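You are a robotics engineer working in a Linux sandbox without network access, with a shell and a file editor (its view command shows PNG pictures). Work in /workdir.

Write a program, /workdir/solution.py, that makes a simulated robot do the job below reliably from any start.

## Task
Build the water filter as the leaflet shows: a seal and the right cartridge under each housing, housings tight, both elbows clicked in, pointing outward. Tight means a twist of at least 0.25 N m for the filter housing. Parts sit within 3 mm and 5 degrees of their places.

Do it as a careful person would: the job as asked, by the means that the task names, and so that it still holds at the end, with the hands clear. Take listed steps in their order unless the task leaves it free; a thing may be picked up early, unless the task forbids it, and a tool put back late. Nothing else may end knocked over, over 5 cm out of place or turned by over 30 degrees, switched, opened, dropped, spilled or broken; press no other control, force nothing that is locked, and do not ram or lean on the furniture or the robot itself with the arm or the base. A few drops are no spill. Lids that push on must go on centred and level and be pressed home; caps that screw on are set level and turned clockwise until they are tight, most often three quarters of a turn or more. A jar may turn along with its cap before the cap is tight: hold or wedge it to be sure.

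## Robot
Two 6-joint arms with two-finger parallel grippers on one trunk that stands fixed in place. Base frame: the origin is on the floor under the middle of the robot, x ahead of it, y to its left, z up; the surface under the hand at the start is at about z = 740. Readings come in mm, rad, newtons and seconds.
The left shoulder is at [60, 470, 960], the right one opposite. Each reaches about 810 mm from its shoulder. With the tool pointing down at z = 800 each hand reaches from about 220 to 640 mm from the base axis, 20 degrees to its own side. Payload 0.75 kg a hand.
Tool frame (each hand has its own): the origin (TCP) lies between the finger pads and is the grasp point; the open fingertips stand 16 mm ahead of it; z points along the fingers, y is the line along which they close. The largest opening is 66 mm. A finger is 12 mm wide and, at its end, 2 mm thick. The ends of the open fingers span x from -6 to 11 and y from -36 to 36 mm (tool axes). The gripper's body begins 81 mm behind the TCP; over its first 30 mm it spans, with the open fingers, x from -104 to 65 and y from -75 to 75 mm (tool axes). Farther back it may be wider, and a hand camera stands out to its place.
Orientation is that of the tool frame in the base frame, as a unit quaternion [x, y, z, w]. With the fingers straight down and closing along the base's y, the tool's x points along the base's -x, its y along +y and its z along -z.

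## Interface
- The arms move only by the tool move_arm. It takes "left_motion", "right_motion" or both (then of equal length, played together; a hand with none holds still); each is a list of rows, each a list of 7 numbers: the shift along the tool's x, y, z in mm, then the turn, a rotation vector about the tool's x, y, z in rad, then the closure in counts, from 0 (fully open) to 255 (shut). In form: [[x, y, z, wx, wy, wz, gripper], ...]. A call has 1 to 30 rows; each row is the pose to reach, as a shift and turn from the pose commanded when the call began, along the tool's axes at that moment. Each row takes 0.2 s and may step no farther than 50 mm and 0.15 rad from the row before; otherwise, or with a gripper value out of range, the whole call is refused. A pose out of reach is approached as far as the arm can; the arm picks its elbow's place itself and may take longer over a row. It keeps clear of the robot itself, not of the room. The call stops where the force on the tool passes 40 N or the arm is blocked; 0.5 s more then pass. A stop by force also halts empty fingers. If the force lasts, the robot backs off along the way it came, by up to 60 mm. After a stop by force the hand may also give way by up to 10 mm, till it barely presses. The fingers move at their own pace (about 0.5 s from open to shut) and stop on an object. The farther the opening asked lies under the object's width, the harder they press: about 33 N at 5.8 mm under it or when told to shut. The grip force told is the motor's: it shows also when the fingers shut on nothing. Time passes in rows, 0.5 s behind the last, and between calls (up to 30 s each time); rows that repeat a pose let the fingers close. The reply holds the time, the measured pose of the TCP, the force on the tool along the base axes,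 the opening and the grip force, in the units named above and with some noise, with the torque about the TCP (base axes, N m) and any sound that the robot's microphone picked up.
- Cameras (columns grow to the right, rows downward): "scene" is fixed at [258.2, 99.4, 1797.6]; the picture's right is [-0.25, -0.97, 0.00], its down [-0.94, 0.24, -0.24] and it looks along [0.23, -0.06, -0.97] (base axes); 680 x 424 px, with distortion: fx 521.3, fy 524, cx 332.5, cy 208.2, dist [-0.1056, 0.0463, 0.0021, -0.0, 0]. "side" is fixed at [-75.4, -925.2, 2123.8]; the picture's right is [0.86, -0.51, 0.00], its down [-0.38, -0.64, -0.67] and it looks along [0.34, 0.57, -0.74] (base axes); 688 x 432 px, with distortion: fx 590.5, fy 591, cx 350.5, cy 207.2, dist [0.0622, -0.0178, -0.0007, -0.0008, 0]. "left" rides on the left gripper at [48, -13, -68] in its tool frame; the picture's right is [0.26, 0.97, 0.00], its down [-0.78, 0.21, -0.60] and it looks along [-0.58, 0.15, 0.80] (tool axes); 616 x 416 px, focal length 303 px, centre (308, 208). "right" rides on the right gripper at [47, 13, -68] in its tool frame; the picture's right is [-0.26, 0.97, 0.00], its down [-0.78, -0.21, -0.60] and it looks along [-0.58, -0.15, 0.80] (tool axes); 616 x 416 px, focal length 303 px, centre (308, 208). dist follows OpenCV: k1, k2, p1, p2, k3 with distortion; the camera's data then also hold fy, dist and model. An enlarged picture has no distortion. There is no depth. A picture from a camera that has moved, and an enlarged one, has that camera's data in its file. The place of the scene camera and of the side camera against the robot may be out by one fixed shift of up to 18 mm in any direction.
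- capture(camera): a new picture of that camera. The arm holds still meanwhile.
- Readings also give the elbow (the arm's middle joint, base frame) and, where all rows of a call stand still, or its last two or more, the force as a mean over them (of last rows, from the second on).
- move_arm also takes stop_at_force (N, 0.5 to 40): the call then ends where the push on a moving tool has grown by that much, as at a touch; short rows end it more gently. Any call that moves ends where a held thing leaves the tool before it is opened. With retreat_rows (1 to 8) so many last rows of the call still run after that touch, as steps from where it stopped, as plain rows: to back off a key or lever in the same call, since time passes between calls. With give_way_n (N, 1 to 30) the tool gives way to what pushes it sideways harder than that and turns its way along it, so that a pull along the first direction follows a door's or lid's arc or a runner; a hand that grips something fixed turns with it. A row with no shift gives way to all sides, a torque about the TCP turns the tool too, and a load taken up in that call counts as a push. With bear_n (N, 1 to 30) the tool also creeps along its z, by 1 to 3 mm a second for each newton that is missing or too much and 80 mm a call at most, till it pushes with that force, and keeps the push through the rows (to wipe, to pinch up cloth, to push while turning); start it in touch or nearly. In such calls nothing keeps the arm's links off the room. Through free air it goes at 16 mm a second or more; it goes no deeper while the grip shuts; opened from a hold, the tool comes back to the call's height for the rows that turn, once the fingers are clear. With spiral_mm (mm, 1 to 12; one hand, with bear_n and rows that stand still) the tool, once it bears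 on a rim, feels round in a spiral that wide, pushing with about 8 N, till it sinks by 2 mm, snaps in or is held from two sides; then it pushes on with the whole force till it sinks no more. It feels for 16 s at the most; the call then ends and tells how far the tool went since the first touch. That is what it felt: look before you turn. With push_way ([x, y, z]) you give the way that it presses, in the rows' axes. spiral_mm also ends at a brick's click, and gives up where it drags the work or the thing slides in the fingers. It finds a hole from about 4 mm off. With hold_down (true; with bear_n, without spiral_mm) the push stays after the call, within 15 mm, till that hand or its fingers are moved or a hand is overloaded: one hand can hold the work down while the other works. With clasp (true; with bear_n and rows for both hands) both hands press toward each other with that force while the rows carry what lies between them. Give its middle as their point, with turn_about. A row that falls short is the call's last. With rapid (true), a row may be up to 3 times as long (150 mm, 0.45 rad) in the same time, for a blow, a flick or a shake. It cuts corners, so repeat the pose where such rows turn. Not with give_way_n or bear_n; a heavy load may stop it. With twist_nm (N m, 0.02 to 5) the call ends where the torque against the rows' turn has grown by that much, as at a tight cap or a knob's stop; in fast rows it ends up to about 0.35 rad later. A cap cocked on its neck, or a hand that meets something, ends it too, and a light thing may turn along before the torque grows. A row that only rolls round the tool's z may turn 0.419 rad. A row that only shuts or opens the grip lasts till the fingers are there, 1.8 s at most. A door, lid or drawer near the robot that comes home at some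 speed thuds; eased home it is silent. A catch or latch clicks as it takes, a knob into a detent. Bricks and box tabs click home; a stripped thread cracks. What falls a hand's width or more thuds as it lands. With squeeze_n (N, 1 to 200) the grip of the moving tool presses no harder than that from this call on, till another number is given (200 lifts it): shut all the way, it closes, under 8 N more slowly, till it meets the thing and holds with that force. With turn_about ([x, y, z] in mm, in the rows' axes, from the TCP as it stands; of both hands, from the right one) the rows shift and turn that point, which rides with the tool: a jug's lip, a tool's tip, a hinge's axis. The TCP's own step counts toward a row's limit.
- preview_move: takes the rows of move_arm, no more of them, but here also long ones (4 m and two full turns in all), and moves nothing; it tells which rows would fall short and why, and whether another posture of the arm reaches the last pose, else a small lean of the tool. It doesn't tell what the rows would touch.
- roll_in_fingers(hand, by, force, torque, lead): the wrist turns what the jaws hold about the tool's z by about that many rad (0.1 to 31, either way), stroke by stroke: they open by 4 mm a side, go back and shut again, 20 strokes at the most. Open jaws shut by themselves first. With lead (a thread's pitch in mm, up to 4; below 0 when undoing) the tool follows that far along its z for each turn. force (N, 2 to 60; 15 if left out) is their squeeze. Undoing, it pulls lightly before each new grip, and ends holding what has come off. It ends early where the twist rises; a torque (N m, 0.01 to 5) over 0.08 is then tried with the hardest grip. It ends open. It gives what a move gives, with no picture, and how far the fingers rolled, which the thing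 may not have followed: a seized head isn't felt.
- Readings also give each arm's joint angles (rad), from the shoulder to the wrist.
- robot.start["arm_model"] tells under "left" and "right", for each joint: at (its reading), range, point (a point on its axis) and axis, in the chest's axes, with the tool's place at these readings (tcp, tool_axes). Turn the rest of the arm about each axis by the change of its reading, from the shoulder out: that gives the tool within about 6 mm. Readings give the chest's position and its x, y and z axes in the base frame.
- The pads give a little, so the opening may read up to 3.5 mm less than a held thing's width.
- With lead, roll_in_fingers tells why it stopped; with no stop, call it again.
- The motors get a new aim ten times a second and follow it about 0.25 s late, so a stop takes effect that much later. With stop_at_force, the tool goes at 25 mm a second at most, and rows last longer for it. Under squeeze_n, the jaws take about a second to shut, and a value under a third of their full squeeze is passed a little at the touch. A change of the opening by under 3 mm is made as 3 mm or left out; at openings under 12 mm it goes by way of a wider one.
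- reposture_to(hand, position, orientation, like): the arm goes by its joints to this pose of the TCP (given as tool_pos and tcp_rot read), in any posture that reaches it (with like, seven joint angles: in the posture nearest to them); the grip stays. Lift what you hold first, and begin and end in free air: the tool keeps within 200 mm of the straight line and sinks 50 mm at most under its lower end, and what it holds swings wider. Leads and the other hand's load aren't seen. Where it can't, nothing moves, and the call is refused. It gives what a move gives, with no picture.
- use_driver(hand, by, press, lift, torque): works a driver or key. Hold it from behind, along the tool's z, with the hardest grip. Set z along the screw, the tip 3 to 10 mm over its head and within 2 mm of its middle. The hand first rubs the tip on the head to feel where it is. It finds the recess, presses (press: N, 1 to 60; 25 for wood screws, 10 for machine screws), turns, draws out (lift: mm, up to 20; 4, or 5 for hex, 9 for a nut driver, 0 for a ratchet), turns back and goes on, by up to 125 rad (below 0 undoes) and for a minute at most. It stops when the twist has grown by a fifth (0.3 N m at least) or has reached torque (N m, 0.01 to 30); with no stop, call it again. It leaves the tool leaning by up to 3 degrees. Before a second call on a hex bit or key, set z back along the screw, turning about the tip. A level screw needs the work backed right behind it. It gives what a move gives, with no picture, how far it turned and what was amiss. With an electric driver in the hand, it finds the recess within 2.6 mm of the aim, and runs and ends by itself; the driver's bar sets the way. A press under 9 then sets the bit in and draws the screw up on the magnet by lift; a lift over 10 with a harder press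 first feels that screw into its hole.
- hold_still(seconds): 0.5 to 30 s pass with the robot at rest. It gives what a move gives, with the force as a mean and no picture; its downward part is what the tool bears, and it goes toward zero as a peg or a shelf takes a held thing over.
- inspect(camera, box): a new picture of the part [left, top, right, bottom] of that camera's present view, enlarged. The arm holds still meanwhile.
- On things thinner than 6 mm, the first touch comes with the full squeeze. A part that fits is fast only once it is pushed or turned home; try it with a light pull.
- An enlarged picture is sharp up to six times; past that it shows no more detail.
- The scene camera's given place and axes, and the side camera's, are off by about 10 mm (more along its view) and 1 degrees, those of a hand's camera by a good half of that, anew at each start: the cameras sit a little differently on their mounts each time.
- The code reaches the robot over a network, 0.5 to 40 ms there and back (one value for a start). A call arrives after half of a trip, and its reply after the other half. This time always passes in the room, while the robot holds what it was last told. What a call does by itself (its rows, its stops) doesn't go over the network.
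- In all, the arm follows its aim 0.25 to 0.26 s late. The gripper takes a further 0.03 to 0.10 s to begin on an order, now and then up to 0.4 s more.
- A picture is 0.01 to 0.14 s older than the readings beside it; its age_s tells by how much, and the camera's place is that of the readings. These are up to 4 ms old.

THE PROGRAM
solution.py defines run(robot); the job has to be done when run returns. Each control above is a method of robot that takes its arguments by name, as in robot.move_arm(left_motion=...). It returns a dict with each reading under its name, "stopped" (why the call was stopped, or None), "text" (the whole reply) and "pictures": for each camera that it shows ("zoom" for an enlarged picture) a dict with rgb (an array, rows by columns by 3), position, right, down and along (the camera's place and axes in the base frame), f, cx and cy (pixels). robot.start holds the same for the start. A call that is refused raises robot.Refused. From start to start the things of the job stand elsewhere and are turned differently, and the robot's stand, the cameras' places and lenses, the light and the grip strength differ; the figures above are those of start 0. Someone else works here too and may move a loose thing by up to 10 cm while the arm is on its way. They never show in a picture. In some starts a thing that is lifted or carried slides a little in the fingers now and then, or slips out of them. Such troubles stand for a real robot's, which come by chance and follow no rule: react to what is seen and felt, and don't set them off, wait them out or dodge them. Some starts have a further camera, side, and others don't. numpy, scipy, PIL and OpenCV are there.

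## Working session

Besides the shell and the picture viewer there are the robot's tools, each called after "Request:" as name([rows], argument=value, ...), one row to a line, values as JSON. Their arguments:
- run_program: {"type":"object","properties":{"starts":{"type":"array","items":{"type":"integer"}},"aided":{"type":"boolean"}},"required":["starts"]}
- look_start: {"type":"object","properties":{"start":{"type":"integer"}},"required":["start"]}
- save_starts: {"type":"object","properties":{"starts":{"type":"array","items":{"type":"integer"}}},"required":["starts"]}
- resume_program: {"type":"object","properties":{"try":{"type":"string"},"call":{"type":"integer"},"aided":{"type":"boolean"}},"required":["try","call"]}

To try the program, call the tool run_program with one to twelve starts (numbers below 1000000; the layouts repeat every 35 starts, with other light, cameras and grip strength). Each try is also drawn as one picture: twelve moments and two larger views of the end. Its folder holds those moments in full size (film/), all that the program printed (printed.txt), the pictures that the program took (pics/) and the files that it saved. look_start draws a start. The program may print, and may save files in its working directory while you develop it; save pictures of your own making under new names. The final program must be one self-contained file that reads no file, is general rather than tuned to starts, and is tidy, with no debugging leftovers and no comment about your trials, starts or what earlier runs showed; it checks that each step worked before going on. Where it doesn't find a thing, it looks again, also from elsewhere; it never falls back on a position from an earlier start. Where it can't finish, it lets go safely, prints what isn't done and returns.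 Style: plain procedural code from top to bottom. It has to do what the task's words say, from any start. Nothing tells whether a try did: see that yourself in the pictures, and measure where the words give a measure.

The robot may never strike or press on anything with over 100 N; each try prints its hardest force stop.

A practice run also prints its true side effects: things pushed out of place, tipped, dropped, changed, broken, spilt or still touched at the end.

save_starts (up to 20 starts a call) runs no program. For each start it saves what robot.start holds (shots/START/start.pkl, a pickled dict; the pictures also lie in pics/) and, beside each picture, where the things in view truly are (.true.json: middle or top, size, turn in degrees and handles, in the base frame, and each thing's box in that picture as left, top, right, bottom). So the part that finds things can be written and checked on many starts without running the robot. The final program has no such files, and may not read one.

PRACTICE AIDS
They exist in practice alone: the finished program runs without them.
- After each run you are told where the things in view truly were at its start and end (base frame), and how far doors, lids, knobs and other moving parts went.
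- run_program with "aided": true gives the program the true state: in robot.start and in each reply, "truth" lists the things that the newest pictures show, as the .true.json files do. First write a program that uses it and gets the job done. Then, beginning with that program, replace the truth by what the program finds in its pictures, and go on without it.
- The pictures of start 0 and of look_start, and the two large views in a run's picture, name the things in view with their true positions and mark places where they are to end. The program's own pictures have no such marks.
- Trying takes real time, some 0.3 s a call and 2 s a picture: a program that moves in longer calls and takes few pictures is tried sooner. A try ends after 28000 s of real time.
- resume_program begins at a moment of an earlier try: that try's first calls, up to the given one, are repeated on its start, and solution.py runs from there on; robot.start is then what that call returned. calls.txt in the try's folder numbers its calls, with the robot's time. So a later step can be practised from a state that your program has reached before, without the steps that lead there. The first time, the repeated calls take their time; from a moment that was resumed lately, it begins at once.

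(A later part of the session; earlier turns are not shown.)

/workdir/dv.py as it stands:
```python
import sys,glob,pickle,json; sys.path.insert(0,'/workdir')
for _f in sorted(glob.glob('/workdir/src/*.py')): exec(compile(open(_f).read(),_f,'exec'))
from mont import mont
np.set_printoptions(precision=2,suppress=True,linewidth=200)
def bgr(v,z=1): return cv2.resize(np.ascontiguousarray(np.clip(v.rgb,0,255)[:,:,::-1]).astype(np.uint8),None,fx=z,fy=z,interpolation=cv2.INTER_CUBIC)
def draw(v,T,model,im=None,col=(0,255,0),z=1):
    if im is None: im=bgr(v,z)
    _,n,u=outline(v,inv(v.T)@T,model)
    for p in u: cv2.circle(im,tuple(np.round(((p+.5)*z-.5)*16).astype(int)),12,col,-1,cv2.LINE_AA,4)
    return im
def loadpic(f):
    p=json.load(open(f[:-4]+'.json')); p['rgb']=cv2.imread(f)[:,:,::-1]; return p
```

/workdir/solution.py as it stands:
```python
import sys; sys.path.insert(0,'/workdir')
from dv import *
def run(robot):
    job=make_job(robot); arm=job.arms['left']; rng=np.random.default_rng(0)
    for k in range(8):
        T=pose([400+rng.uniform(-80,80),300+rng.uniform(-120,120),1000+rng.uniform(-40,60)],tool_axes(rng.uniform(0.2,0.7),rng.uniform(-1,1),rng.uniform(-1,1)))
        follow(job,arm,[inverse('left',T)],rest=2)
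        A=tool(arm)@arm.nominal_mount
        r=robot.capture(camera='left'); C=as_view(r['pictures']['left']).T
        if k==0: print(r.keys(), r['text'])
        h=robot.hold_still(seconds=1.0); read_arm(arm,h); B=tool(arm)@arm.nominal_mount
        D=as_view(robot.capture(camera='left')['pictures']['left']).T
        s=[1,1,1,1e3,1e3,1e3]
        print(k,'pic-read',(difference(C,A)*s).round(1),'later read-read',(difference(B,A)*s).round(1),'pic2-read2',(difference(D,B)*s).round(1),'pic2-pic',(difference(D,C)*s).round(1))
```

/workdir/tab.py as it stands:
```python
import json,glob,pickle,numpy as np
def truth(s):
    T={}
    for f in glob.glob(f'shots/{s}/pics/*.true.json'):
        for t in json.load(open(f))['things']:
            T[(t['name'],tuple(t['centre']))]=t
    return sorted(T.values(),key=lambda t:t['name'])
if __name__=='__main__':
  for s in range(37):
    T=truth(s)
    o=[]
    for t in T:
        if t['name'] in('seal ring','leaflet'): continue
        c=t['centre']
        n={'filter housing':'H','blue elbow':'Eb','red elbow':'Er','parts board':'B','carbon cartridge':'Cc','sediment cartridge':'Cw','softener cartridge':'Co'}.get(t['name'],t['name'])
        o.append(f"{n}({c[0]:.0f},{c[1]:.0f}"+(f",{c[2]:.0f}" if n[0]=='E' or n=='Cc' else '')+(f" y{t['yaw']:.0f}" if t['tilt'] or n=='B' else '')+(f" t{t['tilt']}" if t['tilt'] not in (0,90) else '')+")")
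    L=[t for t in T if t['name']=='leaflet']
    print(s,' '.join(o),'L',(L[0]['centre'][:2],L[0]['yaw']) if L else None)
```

```bash
cd /workdir && ls && wc -l src/*.py && cat build.sh && cat full.py && cat sim.py
```

```text
__pycache__
build.sh
cal1.pkl
cal_data.pkl
cal_fit.py
cal_test.py
close_res.pkl
close_set.pkl
dbg14.py
dbg15.py
dbg16.py
dbg17.py
dv.py
e1.py
ed.py
ev_close.py
ev_slide.py
fing.pkl
full.py
hooks.py
j.pkl
k2.py
kin.py
lg.py
mk_close.py
mont.py
pics
pk.py
rep.py
runs
sh.py
shots
sim.py
slide_res.pkl
solution.py
src
src_035
src_037
src_038
src_040
src_040b
start0
t1.py
t10.py
t11.py
t12.py
t13.py
t14.py
t15.py
t16.py
t17.py
t18.py
t19.py
t2.py
t20.py
t21.py
t22.py
t23.py
t24.py
t3.py
t30.py
t31.py
t32.pkl
t32.py
t33.py
t34.py
t35.py
t4.py
t41.py
t5.py
t6.py
t7.py
t8.py
t9.py
tab.py
trc.py
v
v8.pkl
vis.py
  129 src/10_geom.py
  232 src/20_arm.py
  272 src/30_vision.py
   35 src/35_pictures.py
  207 src/40_things.py
  175 src/50_room.py
  138 src/60_calibration.py
  102 src/65_survey.py
  207 src/70_grasps.py
  328 src/80_handling.py
   90 src/85_housings.py
  116 src/88_elbows.py
  139 src/90_main.py
 2170 total
cat src/*.py > solution.py; python -m py_compile solution.py && awk 'length>120{print FILENAME":"FNR": "length}' src/*.py; wc -l solution.py
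import sys; sys.path.insert(0,'/workdir')
import hooks
hooks.install()
def run(robot): hooks.main(robot)
"""offline: jobs built from the truth, to test the planner"""
from dv import *
from tab import truth
import time
MAN=[(478,2),(483,0),(482,100),(472,-15),(485,-12),(470,0),(486,5),(478,-42),(470,0),(475,102),(490,5),(472,2),(465,48),(474,3),(500,-32),(470,108),(483,6),(483,7),(485,50),(480,72),(472,15),(471,-15),(487,-12),(537,50),(483,52),(468,-97),(472,-42),(472,-10),(522,57),(487,88),(463,107),(476,-11),(528,-47),(470,-16),(531,-6)]
def fake(s,side=1):
    st=pickle.load(open(f'shots/{s}/start.pkl','rb')); job=make_job(Record(start=st))
    for a in job.arms.values(): a.read=parked(a.hand)
    job.manifold.T=pose([*MAN[s],780]); job.fixtures[1].T=pose([MAN[s][0]+190,MAN[s][1]+20,740])
    for t in truth(s):
        n=t['name'].replace('filter ','').replace(' ring','').replace('parts ','')
        for p in job.parts+job.fixtures[2:]:
            if p.kind.name==n and p.T is None:
                c=np.array(t['centre']); y=np.radians(t['yaw'])
                if n=='board': p.T=pose([*c[:2],740],spin(2,y))
                elif t['tilt']==0: p.T=pose([*c[:2],t['foot_top_z'][0]],spin(2,y))
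                elif n=='housing': R=spin(2,y)@spin(1,np.pi/2); p.T=pose(c-R@[0,0,71],R)
                else: R=spin(2,y)@spin(0,side*np.pi/2); p.T=pose(c-R@[8,0,6],R)
                break
    return job
def simulate(job,thing,goal):
    out=''
    for k in range(4):
        t0=time.time(); leg=plan(job,thing,goal)
        if leg is None: return out+'NONE'
        tilt=np.degrees(np.arccos(-leg.grasp.T[2,2])); out+=f"{leg.arm.hand[0]}{tilt:.0f}"+(f"({leg.cost:.0f})" if k==0 else '')
        thing.T=leg.goal.T
        if leg.goal is goal: return out
        out+='>'
if __name__=='__main__':
  for s in map(int,sys.argv[1:]):
    job=fake(s); t0=time.time(); o=[]; used=[]
    for step in list_steps(job):
        c=[p for p in job.parts if p.kind is step.kind and p.T is not None and not any(p is u for u in used)]
        if not c: o.append('?'); continue
        p=min(c,key=lambda p:norm(middle(p)-job.manifold.T[:3,3])); used.append(p)
        o.append(simulate(job,p,goal_of(step))); p.T=step.seat
        if step.kind is HOUSING: f=plan_stroke(job,p); o[-1]+='/%s%d'%(f[0].hand[0],f[2]) if f else '/NOSTROKE'
    print(s,' '.join(o),flush=True)
```

```bash
cd /workdir && sed -i 's/parked(a.hand)/parked(a)/' sim.py && timeout 500 python sim.py 0 9 28; cat src/10_geom.py src/20_arm.py
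```

```text
0 r40(4) r20(2) r20(2) l40(1) r20(0) l10(0) l60(5)/r25 l30(0)/l21 l50(1)/l25 r90(11)>l70 r90(13)>r50
9 r20(15)>l0 r40(4) r20(2) l20(0) l0(0) l0(0) l110(8)>r50/l21 l60(2)/l25 l0(0)/l25 r90(14)>l60 r85(16)>r50
28 r0(15)>l0 r40(4) r20(2) l40(1) l20(0) l10(0) l120(12)>l60/r17 l30(0)/l21 l60(2)/l25 r90(11)>l60 r50(7)
"""Builds the water filter: seals, cartridges, housings and elbows, in the leaflet's order.

Lengths are in mm, angles in rad, poses are 4 x 4 matrices in the base frame. The fixed
manifold serves as the target against which the arms and the cameras are calibrated.
"""
from itertools import product
from types import SimpleNamespace as Record

import cv2
import numpy as np
from scipy.spatial.transform import Rotation

# ---------------------------------------------------------------- geometry

UP = np.array([0.0, 0.0, 1.0])


def norm(v):
    return np.linalg.norm(v, axis=-1)


def unit(v):
    v = np.asarray(v, float)
    return v / (norm(v)[..., None] + 1e-12)


def wrap(angle, period=2 * np.pi):
    return (angle + period / 2) % period - period / 2


def rot(vector):
    return cv2.Rodrigues(np.array(vector, float))[0]


def rotvec(R):
    return Rotation.from_matrix(R).as_rotvec()


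def spin(axis, angle):
    """Turn(s) about the x (0), y (1) or z (2) axis."""
    angle = np.asarray(angle, float)
    R = np.zeros(angle.shape + (3, 3))
    i, j = (axis + 1) % 3, (axis + 2) % 3
    R[..., axis, axis] = 1
    R[..., i, i] = R[..., j, j] = np.cos(angle)
    R[..., j, i] = np.sin(angle)
    R[..., i, j] = -np.sin(angle)
    return R


def pose(place=(0, 0, 0), R=np.eye(3)):
    place = np.asarray(place, float)
    T = np.zeros(np.broadcast_shapes(place.shape[:-1], R.shape[:-2]) + (4, 4))
    T[..., :3, :3], T[..., :3, 3], T[..., 3, 3] = R, place, 1
    return T


def inv(T):
    return np.linalg.inv(T)


def twist(x):
    return pose(x[:3], rot(x[3:]))


def untwist(T):
    return np.r_[T[:3, 3], rotvec(T[:3, :3])]


def apply(T, points):
    points = np.asarray(points, float)
    if T.ndim == 2:
        return points @ T[:3, :3].T + T[:3, 3]
    return points @ np.swapaxes(T[..., :3, :3], -1, -2) + T[..., None, :3, 3]


def shifted(T, step):
    T = T.copy()
    T[..., :3, 3] += step
    return T


def difference(A, B):
    """Shift and turn from pose B to pose A, in base axes."""
    return np.r_[A[:3, 3] - B[:3, 3], rotvec(A[:3, :3] @ B[:3, :3].T)]


def moved(T, change):
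    return pose(T[:3, 3] + change[:3], rot(change[3:]) @ T[:3, :3])


def turned(T, R, centre):
    """T turned by R about a point."""
    return pose(centre - R @ centre, R) @ T


def align(a, b):
    """The smallest turn that takes direction a to direction b."""
    axis = np.cross(unit(a), unit(b))
    return rot(unit(axis) * np.arctan2(norm(axis), unit(a) @ unit(b)))


def unspun(T, like):
    """T, turned about its own z axis so as to come nearest to another pose."""
    return pose(T[:3, 3], align(like[:3, 2], T[:3, 2]) @ like[:3, :3])


def heading(v):
    return np.arctan2(v[..., 1], v[..., 0])


def lean(T):
    """Angle of a pose's z axis from the vertical."""
    return np.arccos(np.clip(T[..., 2, 2], -1, 1))


def circle(radius, z, n=32):
    a = np.arange(n) * 2 * np.pi / n
    return np.stack([radius * np.cos(a), radius * np.sin(a), np.full(n, float(z))], 1)


def lathe(*profile, n=32):
    """Corner points of a convex body of revolution; the profile lists (radius, z)."""
    return np.concatenate([circle(r, z, n) for r, z in profile])


def cuboid(low, high):
    return np.array([[x, y, z] for x in (low[0], high[0]) for y in (low[1], high[1])
                     for z in (low[2], high[2])], float)


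# ---------------------------------------------------------------- arm model

SIDE = {"left": -1.0, "right": 1.0}
UPPER, FORE, HAND, CRANK = 305.853, 300.0, 199.744, 0.19595
JOINT_LOW = np.array([-2.9, -1.7, 0.45, -2.9, 0.33, -2.9])
JOINT_HIGH = np.array([2.9, 1.205, 2.9, 2.9, 2.08, 2.9])
GIVE = np.array([5.0, 2.9, 2.9, 17.0, 10.0, 30.0]) * 1e-3    # rad per N m of the arm's own weight
YIELD = np.array([5.0, 7.0, 5.0, 17.0, 11.0, 30.0]) * 1e-3   # the same for a load on the tool
FRICTION = np.array([4.3, 2.0, 2.0, 2.0, 1.2, 4.0]) * 1e-3   # rad that a joint trails by
DRAG = 1.35e-3                                               # and so much more per N m that it bears
OPEN = 66.0
DOWN = np.diag([-1.0, 1.0, -1.0])


def chain(stand, q):
    """Tool pose, elbow, wrist centre and joint axes at the joint angles q; the stand is the shoulder's pose."""
    s = -np.sign(stand[1, 3])
    waist = stand[:3, :3] @ spin(2, s * q[..., 0])
    elbow = stand[:3, 3] + UPPER * (waist @ spin(1, q[..., 1] + CRANK))[..., 2]
    forearm = waist @ spin(1, q[..., 1] + q[..., 2] - np.pi / 2)
    wrist = elbow + FORE * forearm[..., 0]
    rolled = forearm @ spin(0, s * q[..., 3])
    R = rolled @ spin(1, q[..., 4]) @ spin(0, s * q[..., 5]) @ spin(1, np.pi / 2)
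    axes = np.stack([s * waist[..., 2], waist[..., 1], waist[..., 1], s * forearm[..., 0],
                     rolled[..., 1], s * R[..., 2]], -2)
    return pose(wrist + HAND * R[..., 2], R), elbow, wrist, axes


def forward(stand, q):
    return chain(stand, q)[0]


def inverse(stand, T):
    """Joint angles for tool poses; a pose out of reach gives a straight arm."""
    s, T = -np.sign(stand[1, 3]), inv(stand) @ T
    wrist = T[..., :3, 3] - HAND * T[..., :3, 2]
    bend = np.arccos(np.clip((norm(wrist) ** 2 - UPPER ** 2 - FORE ** 2) / (2 * UPPER * FORE), -1, 1))
    raised = np.arctan2(norm(wrist[..., :2]), wrist[..., 2])
    q2 = raised - np.arctan2(FORE * np.sin(bend), UPPER + FORE * np.cos(bend)) - CRANK
    q3 = bend + CRANK
    forearm = spin(2, heading(wrist)) @ spin(1, q2 + q3 - np.pi / 2)
    M = np.swapaxes(forearm, -1, -2) @ T[..., :3, :3] @ spin(1, -np.pi / 2)
    return np.stack([s * heading(wrist), q2, q3, s * np.arctan2(M[..., 1, 0], -M[..., 2, 0]),
                     np.arccos(np.clip(M[..., 0, 0], -1, 1)), s * np.arctan2(M[..., 0, 1], M[..., 0, 2])], -1)


def slack(q):
    """How far the joints are from their nearest limit."""
    return np.minimum(q - JOINT_LOW, JOINT_HIGH - q).min(-1)


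def jacobian(stand, q):
    T, elbow, wrist, axes = chain(stand, q)
    pivots = np.array([stand[:3, 3], stand[:3, 3], elbow, wrist, wrist, wrist])
    return np.vstack([np.cross(axes, T[:3, 3] - pivots).T, axes.T])


def weight_torque(stand, q):
    """Torque of the arm's own weight on each joint."""
    T, elbow, wrist, axes = chain(stand, q)
    base = stand[:3, 3]
    masses = [(1, base + 0.7 * (elbow - base), 0.8), (2, elbow + 0.35 * (wrist - elbow), 0.35),
              (3, elbow + 0.85 * (wrist - elbow), 0.45), (4, wrist + 47 * T[:3, 2], 0.15),
              (5, apply(T, [-15, 0, -120]), 0.7)]
    pivots = [base, base, elbow, wrist, wrist, wrist]
    return np.array([axes[i] @ np.cross(sum(kg * (p - pivots[i]) for k, p, kg in masses if k >= i), -9.81e-3 * UP)
                     for i in range(6)])


def lead(stand, q, way):
    """By how much the order has to lead each joint that is to go this way (-1 to 1), for sag and friction."""
    torque = weight_torque(stand, q)
    return (FRICTION + DRAG * np.abs(torque)) * way - GIVE * torque


def tool_axes(tilt, azimuth, roll=0.0):
    """Fingers down, tilted toward the azimuth; without roll the camera is on the lower side."""
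    return spin(2, azimuth) @ spin(1, -np.asarray(tilt)) @ DOWN @ spin(2, roll)


# ---------------------------------------------------------------- arm control

def read_arm(arm, reply):
    """Takes over a reply's readings; joint angles and tool pose are merged into one estimate."""
    q = np.array(reply[arm.hand + "_joint angles"])[[0, 1, 3, 4, 5, 6]]
    T = pose(reply[arm.hand + "_tool_pos"], Rotation.from_quat(reply[arm.hand + "_tcp_rot"]).as_matrix())
    weight = 1 / np.repeat([0.15, 0.0015], 3)
    A = np.vstack([jacobian(arm.nominal_stand, q) * weight[:, None], np.eye(6) / 0.0007])
    b = np.r_[difference(T, forward(arm.nominal_stand, q)) * weight, np.zeros(6)]
    arm.read = q + np.linalg.lstsq(A, b, rcond=None)[0]
    arm.width = reply[arm.hand + "_gripper_width"]
    arm.wrench = np.r_[reply[arm.hand + "_wrist_force"], reply[arm.hand + "_wrist_torque"]]


def make_arm(hand, start):
    """Readings and orders go by the nominal stand; the true tool by the measured one and the joints' offsets."""
    stand = pose([60, -470 * SIDE[hand], 960])
    arm = Record(hand=hand, nominal_stand=stand, stand=stand, offsets=np.zeros(6), way=np.zeros(6), trim=np.zeros(6),
                 closure=0, held=None, hold=None, grasp=None)
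    read_arm(arm, start)
    guess_aim(arm)
    return arm


def guess_aim(arm):
    """Takes the arm to be commanded to the pose that holds it where it is."""
    arm.aim = forward(arm.nominal_stand, arm.read + lead(arm.nominal_stand, arm.read, 0.7 * arm.way))
    arm.trim = np.zeros(6)


def joints(arm):
    return arm.read + arm.offsets


def shoulder(arm):
    return arm.stand[:3, 3]


def tool(arm):
    return forward(arm.stand, joints(arm))


def send(job, arm, aims, **options):
    """Plays commanded poses as rows; tells whether the call was refused, was stopped or fell short."""
    rows = [[float(x) for x in untwist(inv(arm.aim) @ T)] + [arm.closure] for T in aims]
    try:
        reply = job.robot.move_arm(**{arm.hand + "_motion": rows}, **options)
    except job.robot.Refused:
        return True
    for each in job.arms.values():
        read_arm(each, reply)
    arm.aim, job.report = aims[-1], reply["text"]
    halted = bool(reply["stopped"]) or "out of reach" in reply["text"]
    if halted:
        arm.way = np.zeros(6)
        guess_aim(arm)
    return halted


def follow(job, arm, path, pace=1.0, rest=1, trend=np.zeros(6), **options):
    """Leads the joints through the path's postures, allowing for sag and friction.

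    A joint with a clear trend is taken to go that way. Tells whether the move was halted.
    """
    before = joints(arm)
    orders = [before + wrap(inverse(arm.nominal_stand, arm.aim) - before)]
    for q in path:
        change = np.where(np.abs(trend) > 0.002, trend, q - before)
        arm.way = np.where(np.abs(change) > 0.0008, np.sign(change), arm.way)
        order = q - arm.offsets + lead(arm.stand, q, arm.way) + arm.trim
        order[2] = max(order[2], CRANK + 0.03)
        probes = forward(arm.nominal_stand, np.linspace(orders[-1], order, 9))
        steps = np.abs([difference(b, a) for a, b in zip(probes, probes[1:])])
        count = int(8 * max(norm(steps[:, :3]).max() / 44, norm(steps[:, 3:]).max() / 0.135) / pace) + 1
        orders += list(np.linspace(orders[-1], order, max(count, 1 + (len(path) == 1)) + 1)[1:])
        before = q
    aims = list(forward(arm.nominal_stand, np.array(orders[1:])))
    for k in range(0, len(aims), 28):
        last = k + 28 >= len(aims)
        if send(job, arm, aims[k:k + 28] + aims[-1:] * (rest * last), **options):
            return True
    return False


def run_length(spare):
    """How many of the values, from the first on, are above zero."""
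    return int(np.argmin(np.r_[spare, -1] > 0))


def trace(job, arm, poses, *how):
    """Leads the tool through nearby poses, as far as the wrist need not flip over; tells whether it was halted."""
    path = inverse(arm.stand, np.array(poses))
    count = run_length(1.5 - np.abs(np.diff([joints(arm), *path], axis=0)).max(1))
    return count == 0 or follow(job, arm, path[:count], *how) or count < len(path)


def correct(arm, error):
    """Folds a share of the tool's error (shift and turn) into the arm's trim."""
    weight = np.repeat([1.0, 150.0], 3)
    J = jacobian(arm.stand, joints(arm)) * weight[:, None]
    step = np.linalg.solve(J.T @ J + 15.0 ** 2 * np.eye(6), J.T @ (error * weight * np.repeat([0.4, 0.25], 3)))
    arm.trim = np.clip(arm.trim + step, -0.04, 0.04)


def glide(job, arm, start, goal, step=8.0, stall=5.0, tolerance=np.inf):
    """Goes the straight line from start to goal, step by step, and keeps the tool on it.

    It ends early where the tool is pushed back and stays behind by stall mm, or stays twice as far behind.
    It lingers at the goal till the tool is within the tolerance of the line. Returns how far it is short of the goal.
    """
    change = difference(goal, start)
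    way, count = unit(change[:3]), int(np.ceil(norm(change[:3]) / step))
    trend = (inverse(arm.stand, goal) - inverse(arm.stand, start)) * 8 / norm(change[:3])
    behind = 0.0
    for k in range(count + 6):
        t = min(k / count, 1)
        T = moved(start, t * change)
        steady = np.abs(inverse(arm.stand, T) - joints(arm)) < 0.012 if k == 0 else (k <= count) | (np.arange(6) == 1)
        stopped = trace(job, arm, [T], 0.4, 0, trend * steady)
        error = difference(T, tool(arm))
        ahead = way @ error[:3]
        behind = 0.5 * behind + ahead * (k > 1)
        there = t == 1 and ahead < 2.5 and norm(error[:3] - ahead * way) < tolerance
        if stopped or there or behind > stall * (1 if way @ arm.wrench[:3] < -5.5 else 2):
            break
        correct(arm, error)
    return way @ difference(goal, tool(arm))[:3]


def bear(job, arm, force):
    """Shifts the arm's aim so that the room pushes on the tool with this force; tells whether it was halted."""
    lack = np.r_[(force - arm.wrench[:3]) * 1e-3, -arm.wrench[3:]]
    order = inverse(arm.nominal_stand, arm.aim)
    orders = order - np.outer([0.25, 0.5, 0.75, 0.75, 0.75], YIELD * (jacobian(arm.stand, arm.read).T @ lack))
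    return send(job, arm, forward(arm.nominal_stand, orders))


def ease(job, arm):
    """Takes the strain off an arm that presses on something."""
    follow(job, arm, [joints(arm)], 0.3)


def closure_for(width):
    return int(np.clip(round(255 * (1 - width / OPEN)), 0, 255))


def set_opening(job, arm, width, **options):
    """Moves the fingers to this opening while the arm stands still."""
    arm.closure = closure_for(width)
    send(job, arm, [arm.aim] * 3, **options)
```

```bash
cd /workdir && cp full.py solution.py && cat hooks.py && cat rep.py
```

```text
"""dev instrumentation: logs calls, draws fits; save/restore job state for resume_program"""
from dv import *
import dv,time,os
N=dict(calls=0,pic=0,sv=0); LIMIT=[2200]; TRUTH=[None]; T0=time.time(); VERB=[False]; JOB=[None]
def L(*a):
    with open('log.txt','a') as f: print(*a,file=f)
def tilt(T): return np.degrees(lean(T))
class Proxy:
    def __init__(s,r): s.r=r; s.start=r.start; s.Refused=r.Refused; s.t=0; s.wait=0
    def __getattr__(s,n):
        f=getattr(s.r,n)
        def g(**k):
            N['calls']+=1; assert N['calls']<LIMIT[0]
            t0=time.time()
            try: r=f(**k)
            except s.Refused as e: L('   # REFUSED',N['calls'],e); raise
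            s.wait+=time.time()-t0; s.t=r.get('time_s',s.t); s.last=r
            if r.get('truth'): TRUTH[0]=r['truth']
            if n in('move_arm','hold_still'):
                extra=[l for l in r['text'].split('\n') if not l.startswith(('left_','right_','chest','time_s')) and l.strip() and 'joints allow' not in l]
                extra=[l for l in extra if l!=r['stopped'] and not l.startswith('stops so')]
                if extra or r['stopped']: L('   #',N['calls'],(r['stopped'] or '').split(';')[0],extra)
            return r
        return g
def near_truth(kind,T):
    if not TRUTH[0]: return ''
    c={'seal':[0,0,2],'housing':[0,0,71]}.get(kind.name,[8,0,6.15] if 'elbow' in kind.name else [0,0,51]); p=apply(T,c)
    tt=[t for t in TRUTH[0] if kind.name in t['name']]
    if not tt: return ''
    t=min(tt,key=lambda t:norm(np.array(t['centre'])-p)); return f"| true-est {(np.array(t['centre'])-p).round(1)} tilt {t['tilt']} yaw {t['yaw']}"
def wrapf(name,after,before=None):
    f=getattr(dv,name)
    def g(*a,**k):
        if before: before(*a,**k)
        r=f(*a,**k); after(r,*a,**k); return r
    setattr(dv,name,g)
def pack(view): return Record(**{**vars(view),'rgb':cv2.imencode('.png',np.clip(view.rgb,0,255).astype(np.uint8))[1],'channels':{},'hidden':None if view.hidden is None else cv2.imencode('.png',np.clip(view.hidden*6,0,65000).astype(np.uint16))[1]})
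def unpack(v): return Record(**{**vars(v),'rgb':cv2.imdecode(v.rgb,-1).astype(np.float32),'channels':{},'hidden':None if v.hidden is None else cv2.imdecode(v.hidden,-1).astype(np.float32)/6})
def loadfit(f):
    v,n,*rest=pickle.load(open(f,'rb')); return (unpack(v),KINDS[n],*rest)
def _fit(r,view,kind,poses,moves,prior,cov):
    if sys._getframe(2).f_code.co_name=='fit_loose': return
    N['pic']+=1; im=draw(view,prior,kind.model,col=(0,0,255)); im=draw(view,r.T,kind.model,im)
    cv2.putText(im,f"c{N['calls']} {kind.name} {r.share:.2f} {r.count}",(120,16),0,.55,(0,255,255),2); cv2.imwrite(f"fit{N['pic']:03d}.jpg",im)
    pickle.dump((pack(view),kind.name,poses,moves,prior,cov,r,sys._getframe(2).f_code.co_name,near_truth(kind,r.T)),open(f"fit{N['pic']:03d}.pkl",'wb'))
    d=difference(r.T,prior); L(f"  fit{N['pic']} c{N['calls']} {sys._getframe(2).f_code.co_name} share {r.share:.2f} n {r.count} moved",(apply(r.T,kind.middle)-apply(prior,kind.middle)).round(1),np.degrees(d[3:]).round(1),'lean %.1f'%tilt(r.T),'hd %.1f'%np.degrees(heading(r.T[:3,0])) if kind in ELBOWS else '',near_truth(kind,r.T))
TRACE=[]
def _any(r,views,kind,centre,*a):
    N['pic']+=1; im=np.hstack([cv2.resize(draw(v,r.T,kind.model),(616,416)) for v in views]); cv2.imwrite(f"fit{N['pic']:03d}.jpg",cv2.resize(im,(924,312)))
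    pickle.dump(([pack(v) for v in views],kind.name,centre,r),open(f"any{N['pic']:03d}.pkl",'wb'))
    L(f"  fit{N['pic']} c{N['calls']} anyhow share {r.share:.2f} n {r.count} at",apply(r.T,kind.middle).round(1),'par %.0f'%np.degrees(np.arccos(unit(views[0].T[:3,3]-centre)@unit(views[1].T[:3,3]-centre))),'lean %.1f'%tilt(r.T),'hd %.1f'%np.degrees(heading(r.T[:3,0])),near_truth(kind,r.T))
def _presearch(job,view,*a):
    N['missing']=[t for t in job.fixtures[1:]+job.parts if t.T is None]
def _search(r,job,view,*a):
    if not N['missing']: return
    N['sv']+=1; view.hidden=None; im=bgr(view)
    for t in job.fixtures+job.parts:
        if t.T is not None: draw(view,t.T,t.kind.model,im,(0,0,255) if any(t is m for m in N['missing']) else (0,255,0))
    cv2.imwrite(f"sv{N['sv']:02d}.jpg",im); pickle.dump(pack(view),open(f"sv{N['sv']:02d}.pkl",'wb'))
    L(f"search{N['sv']} c{N['calls']}",[(t.kind.name,None if t.T is None else (middle(t).round().tolist(),round(float(likeness(view,t.kind,t.T)),2))) for t in N['missing']])
def install():
    wrapf('make_job',lambda r,*a:JOB.__setitem__(0,r))
    wrapf('fit_near',_fit); wrapf('fit_loose',_fit); wrapf('search',_search,_presearch)
    wrapf('glide',lambda r,job,arm,s,goal,*a,**k:L(f"  glide c{N['calls']} short %.1f"%r,(difference(goal,tool(arm))*[1,1,1,57,57,57]).round(1),'F',arm.wrench[:3],*(['STALL clear %.1f'%clearance(obstacles(job),*arm_balls(arm,joints(arm)))] if r>3.5 else [])))
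    wrapf('correct',lambda r,arm,e:VERB[0] and L("      err",e*[1,1,1,57,57,57],arm.way))
    wrapf('set_opening',lambda r,job,arm,w,**k:w==0 and L(f"  shut c{N['calls']} ->",arm.width,job.robot.last[arm.hand+'_grasp_force']))
    wrapf('travel',lambda r,job,arm,g:r or (L('  TRAVEL FAILED',arm.hand,joints(arm),g),setattr(job,'dbg',(arm.hand,g)),save(job,f"tf{N['calls']}")))
    wrapf('plan',lambda r,job,t,g:L(f" plan c{N['calls']}",t.kind.name,middle(t).round(),'lean %.0f'%tilt(t.T),r and f"{r.arm.hand} tilt {np.degrees(np.arccos(-r.grasp.T[2,2])):.0f} w {r.grasp.width} roll {r.grasp.T[2,0]>0} cost {r.cost:.1f} to {r.goal.T[:3,3].round()} final {r.goal.final}"))
    wrapf('plan_shift',lambda r,job,t:L(f" SHIFT c{N['calls']}",r and f"{r.arm.hand} tilt {180-tilt(t.T@r.grasp.T):.0f} w {r.grasp.width} cost {r.cost:.1f} to {r.goal.T[:3,3].round()}"))
    wrapf('look_out',lambda r,job,arm,tg,*a,**k:L(f"  look_out c{N['calls']} {arm.hand}",r,((tool(arm)@arm.mount)[:3,3]-tg).round()))
    wrapf('stroke',lambda r,job,arm,h,n:L(f"  stroke c{N['calls']} {np.degrees(r[0]):.0f} of {6*(n-1)}",r[1],(tool(arm)[:3,3]-h.T[:3,3]).round(1),job.robot.last[arm.hand+'_wrist_torque'],job.robot.last[arm.hand+'_wrist_force']))
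    wrapf('nip_up',lambda r,job,arm,h:L(f"  nip c{N['calls']}",r,arm.wrench))
    wrapf('plan_stroke',lambda r,*a:L(' plan_stroke',r and (r[0].hand,round(180-tilt(r[1])),r[1][2,0]>0,r[2])))
    wrapf('plan_swivel',lambda r,job,e,seat:L(' plan_swivel err %.1f'%np.degrees(off_aim(e,seat)),r and (r.arm.hand,round(180-tilt(r.grasp.T)),r.grasp.width,bool(r.grasp.T[2,0]>0),round(np.degrees(r.turn)))))
    wrapf('is_loose',lambda r,job,arm:L(f"  is_loose c{N['calls']}",r,round(tool(arm)[2,3]-N['z'],1),job.robot.last[arm.hand+'_wrist_force']),lambda job,arm:N.__setitem__('z',tool(arm)[2,3]))
    wrapf('bear',lambda r,job,arm,f:L(f"  bear c{N['calls']}",f[2],r,arm.wrench,(tool(arm)@arm.hold)[:3,3].round(1),'hd %.1f'%np.degrees(heading((tool(arm)@arm.hold)[:3,0])),arm.width,near_truth(arm.held.kind,tool(arm)@arm.hold)))
    wrapf('fit_anyhow',_any); wrapf('study',lambda r,job,t,c:L(f" study c{N['calls']} {t.kind.name}",r,c.round()))
    wrapf('look_at_board',lambda r,job,v:job.fixtures[2].T is not None and norm(job.fixtures[2].T[:3,3]-N['bd'][:3,3])>1.5 and L('  board moved',(difference(job.fixtures[2].T,N['bd'])*[1,1,1,57,57,57]).round(1)),lambda job,v:N.__setitem__('bd',job.fixtures[2].T))
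    wrapf('correct',lambda r,arm,e:TRACE.append((N['calls'],arm.hand,sys._getframe(2).f_back.f_code.co_name,e,arm.way.copy(),arm.trim.copy(),arm.wrench.copy(),arm.read.copy(),inverse(arm.nominal_stand,arm.aim))))
    wrapf('is_gone',lambda r,job,v,t:r and L('  GONE',t.kind.name,middle(t).round()))
    wrapf('calibrate_arm',lambda r,job,arm:L(f"calibrate c{N['calls']} {arm.hand}",r,'mount %.2f'%arm.mount_share,(arm.offsets*1e3).round(),(difference(arm.stand,arm.nominal_stand)*[1,1,1,1e3,1e3,1e3]).round(1),job.manifold.T[:3,3].round(1),sum(s.hand==arm.hand for s in job.sightings)))
    for n in ('screw_on','pick','set_down','lower','put_aside','press_home','pull_out','click_in','look_around','fasten'):
        wrapf(n,lambda r,*a,n=n:L(f" {n} c{N['calls']}",r))
    def pre(job,steps,step):
        L(f"ATTEMPT {step.name} try {step.tries} c{N['calls']} t{job.robot.t:.0f} real {time.time()-T0:.0f} waited {job.robot.wait:.0f}"); job.steps=steps; save(job,f"a{N['calls']}",False)
    wrapf('attempt',lambda *a:None,pre)
KINDS={k.name:k for k in PARTS+[BASE,BOARD,LEAFLET]}
def save(job,tag,say=True):
    r,job.robot=job.robot,None; things=job.parts+job.fixtures+getattr(job,'steps',[])
    for t in things: t.kind=t.kind.name
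    kept=[t.failed for t in job.parts]
    for t in job.parts: t.failed=[Record(arm=m.arm,grasp=m.grasp) for m in t.failed]
    pickle.dump(job,open(f'state_{tag}.pkl','wb')); job.robot=r
    if not os.path.exists('start.pkl'): pickle.dump(r.start,open('start.pkl','wb'))
    for t in things: t.kind=KINDS[t.kind]
    for t,k in zip(job.parts,kept): t.failed=k
    if say: L(f"== state {tag} at call {N['calls']}")
def restore(robot,f):
    job=pickle.load(open(f,'rb'))
    job,start=job if isinstance(job,tuple) else (job,pickle.load(open(os.path.dirname(f)+'/start.pkl','rb')))
    job.robot=robot; robot.start=start
    for t in job.parts+job.fixtures+getattr(job,'steps',[]): t.kind=KINDS[t.kind]
    for h,arm in job.arms.items():
        for k in ('stand','nominal_stand'): vars(arm).setdefault(k,pose([60,-470*SIDE[h],960]))
    for t in job.parts+job.fixtures:
        for k,v in vars(make_thing(None)).items(): vars(t).setdefault(k,v)
        if isinstance(t.failed,dict): t.failed=[]
    return job
def offline(f): return restore(Record(),f)
def main(robot):
    robot=Proxy(robot)
    try: dv.run(robot)
    finally: pickle.dump(TRACE,open('trace.pkl','wb')); L(f"END c{N['calls']} t{robot.t:.0f} real {time.time()-T0:.0f} waited {robot.wait:.0f} cpu {time.process_time():.0f}")
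# anomaly report: python rep.py 035
import sys,re,glob,os
for d in sorted(glob.glob(f'runs/{sys.argv[1]}*'),key=lambda d:int(d.split('start')[1])):
    if not os.path.exists(d+'/log.txt'): continue
    out=[]; cur=''; nips=[]
    for l in open(d+'/log.txt'):
        l=re.sub(r'\s+',' ',l).strip(); m=re.search(r'(?: c|# )(\d+)\b',l); c=m.group(1) if m else ''
        if l.startswith('ATTEMPT'):
            w=l.split(); name=w[1][:4]+('E' if 'elbow' in l else '')+'-'+w[w.index('the')+1][:3]; t=w[w.index('try')+1]
            out.append(f'|{name}{t if t!="1" else ""}@{c}')
        elif l.startswith('END'): out.append('|'+l)
        elif l.startswith('plan c') and 'final False' in l: out.append('via')
        elif l.startswith('plan c') and l.endswith('None'): out.append('NOPLAN')
        elif l.startswith('nip'): out.append('n%.2f'%float(l.split()[2]))
        elif l.startswith('#'):
            if 'torque grew' in l or l.endswith("['heard: snap']"): continue
            out.append(f'[{c} '+re.sub(r"stopped in row \d+ |\(the readings.*?\)|[\[\]']|the ",'',l[len(c)+3:])[:70]+']')
        elif re.match(r'(screw_on|pick|set_down|lower|press_home|pull_out|click_in|fasten) c\d+ False',l): out.append(l.split()[0].upper()+c)
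        elif re.match(r'(put_aside|look_around|pull_out|study)',l): out.append(l.split()[0]+c+'!'*('False' in l))
        elif l.startswith('SHIFT'): out.append('SHIFT'+'!'*l.endswith('None'))
        elif l.startswith('TRAVEL'): out.append('TRAVELFAIL')
        elif l.startswith('GONE'): out.append(l)
        elif l.startswith('search') and 'None' in l: out.append('MISSING:'+','.join(re.findall(r"\('([a-z ]+)', None",l)))
        elif l.startswith('calibrate') and ('False' in l or not l.endswith('6')): out.append(l)
        elif l.startswith('fit') and float(l.split()[4])<0.55: out.append(l.split()[0]+':'+l.split()[4])
    print(d[5:],' '.join(out))
```

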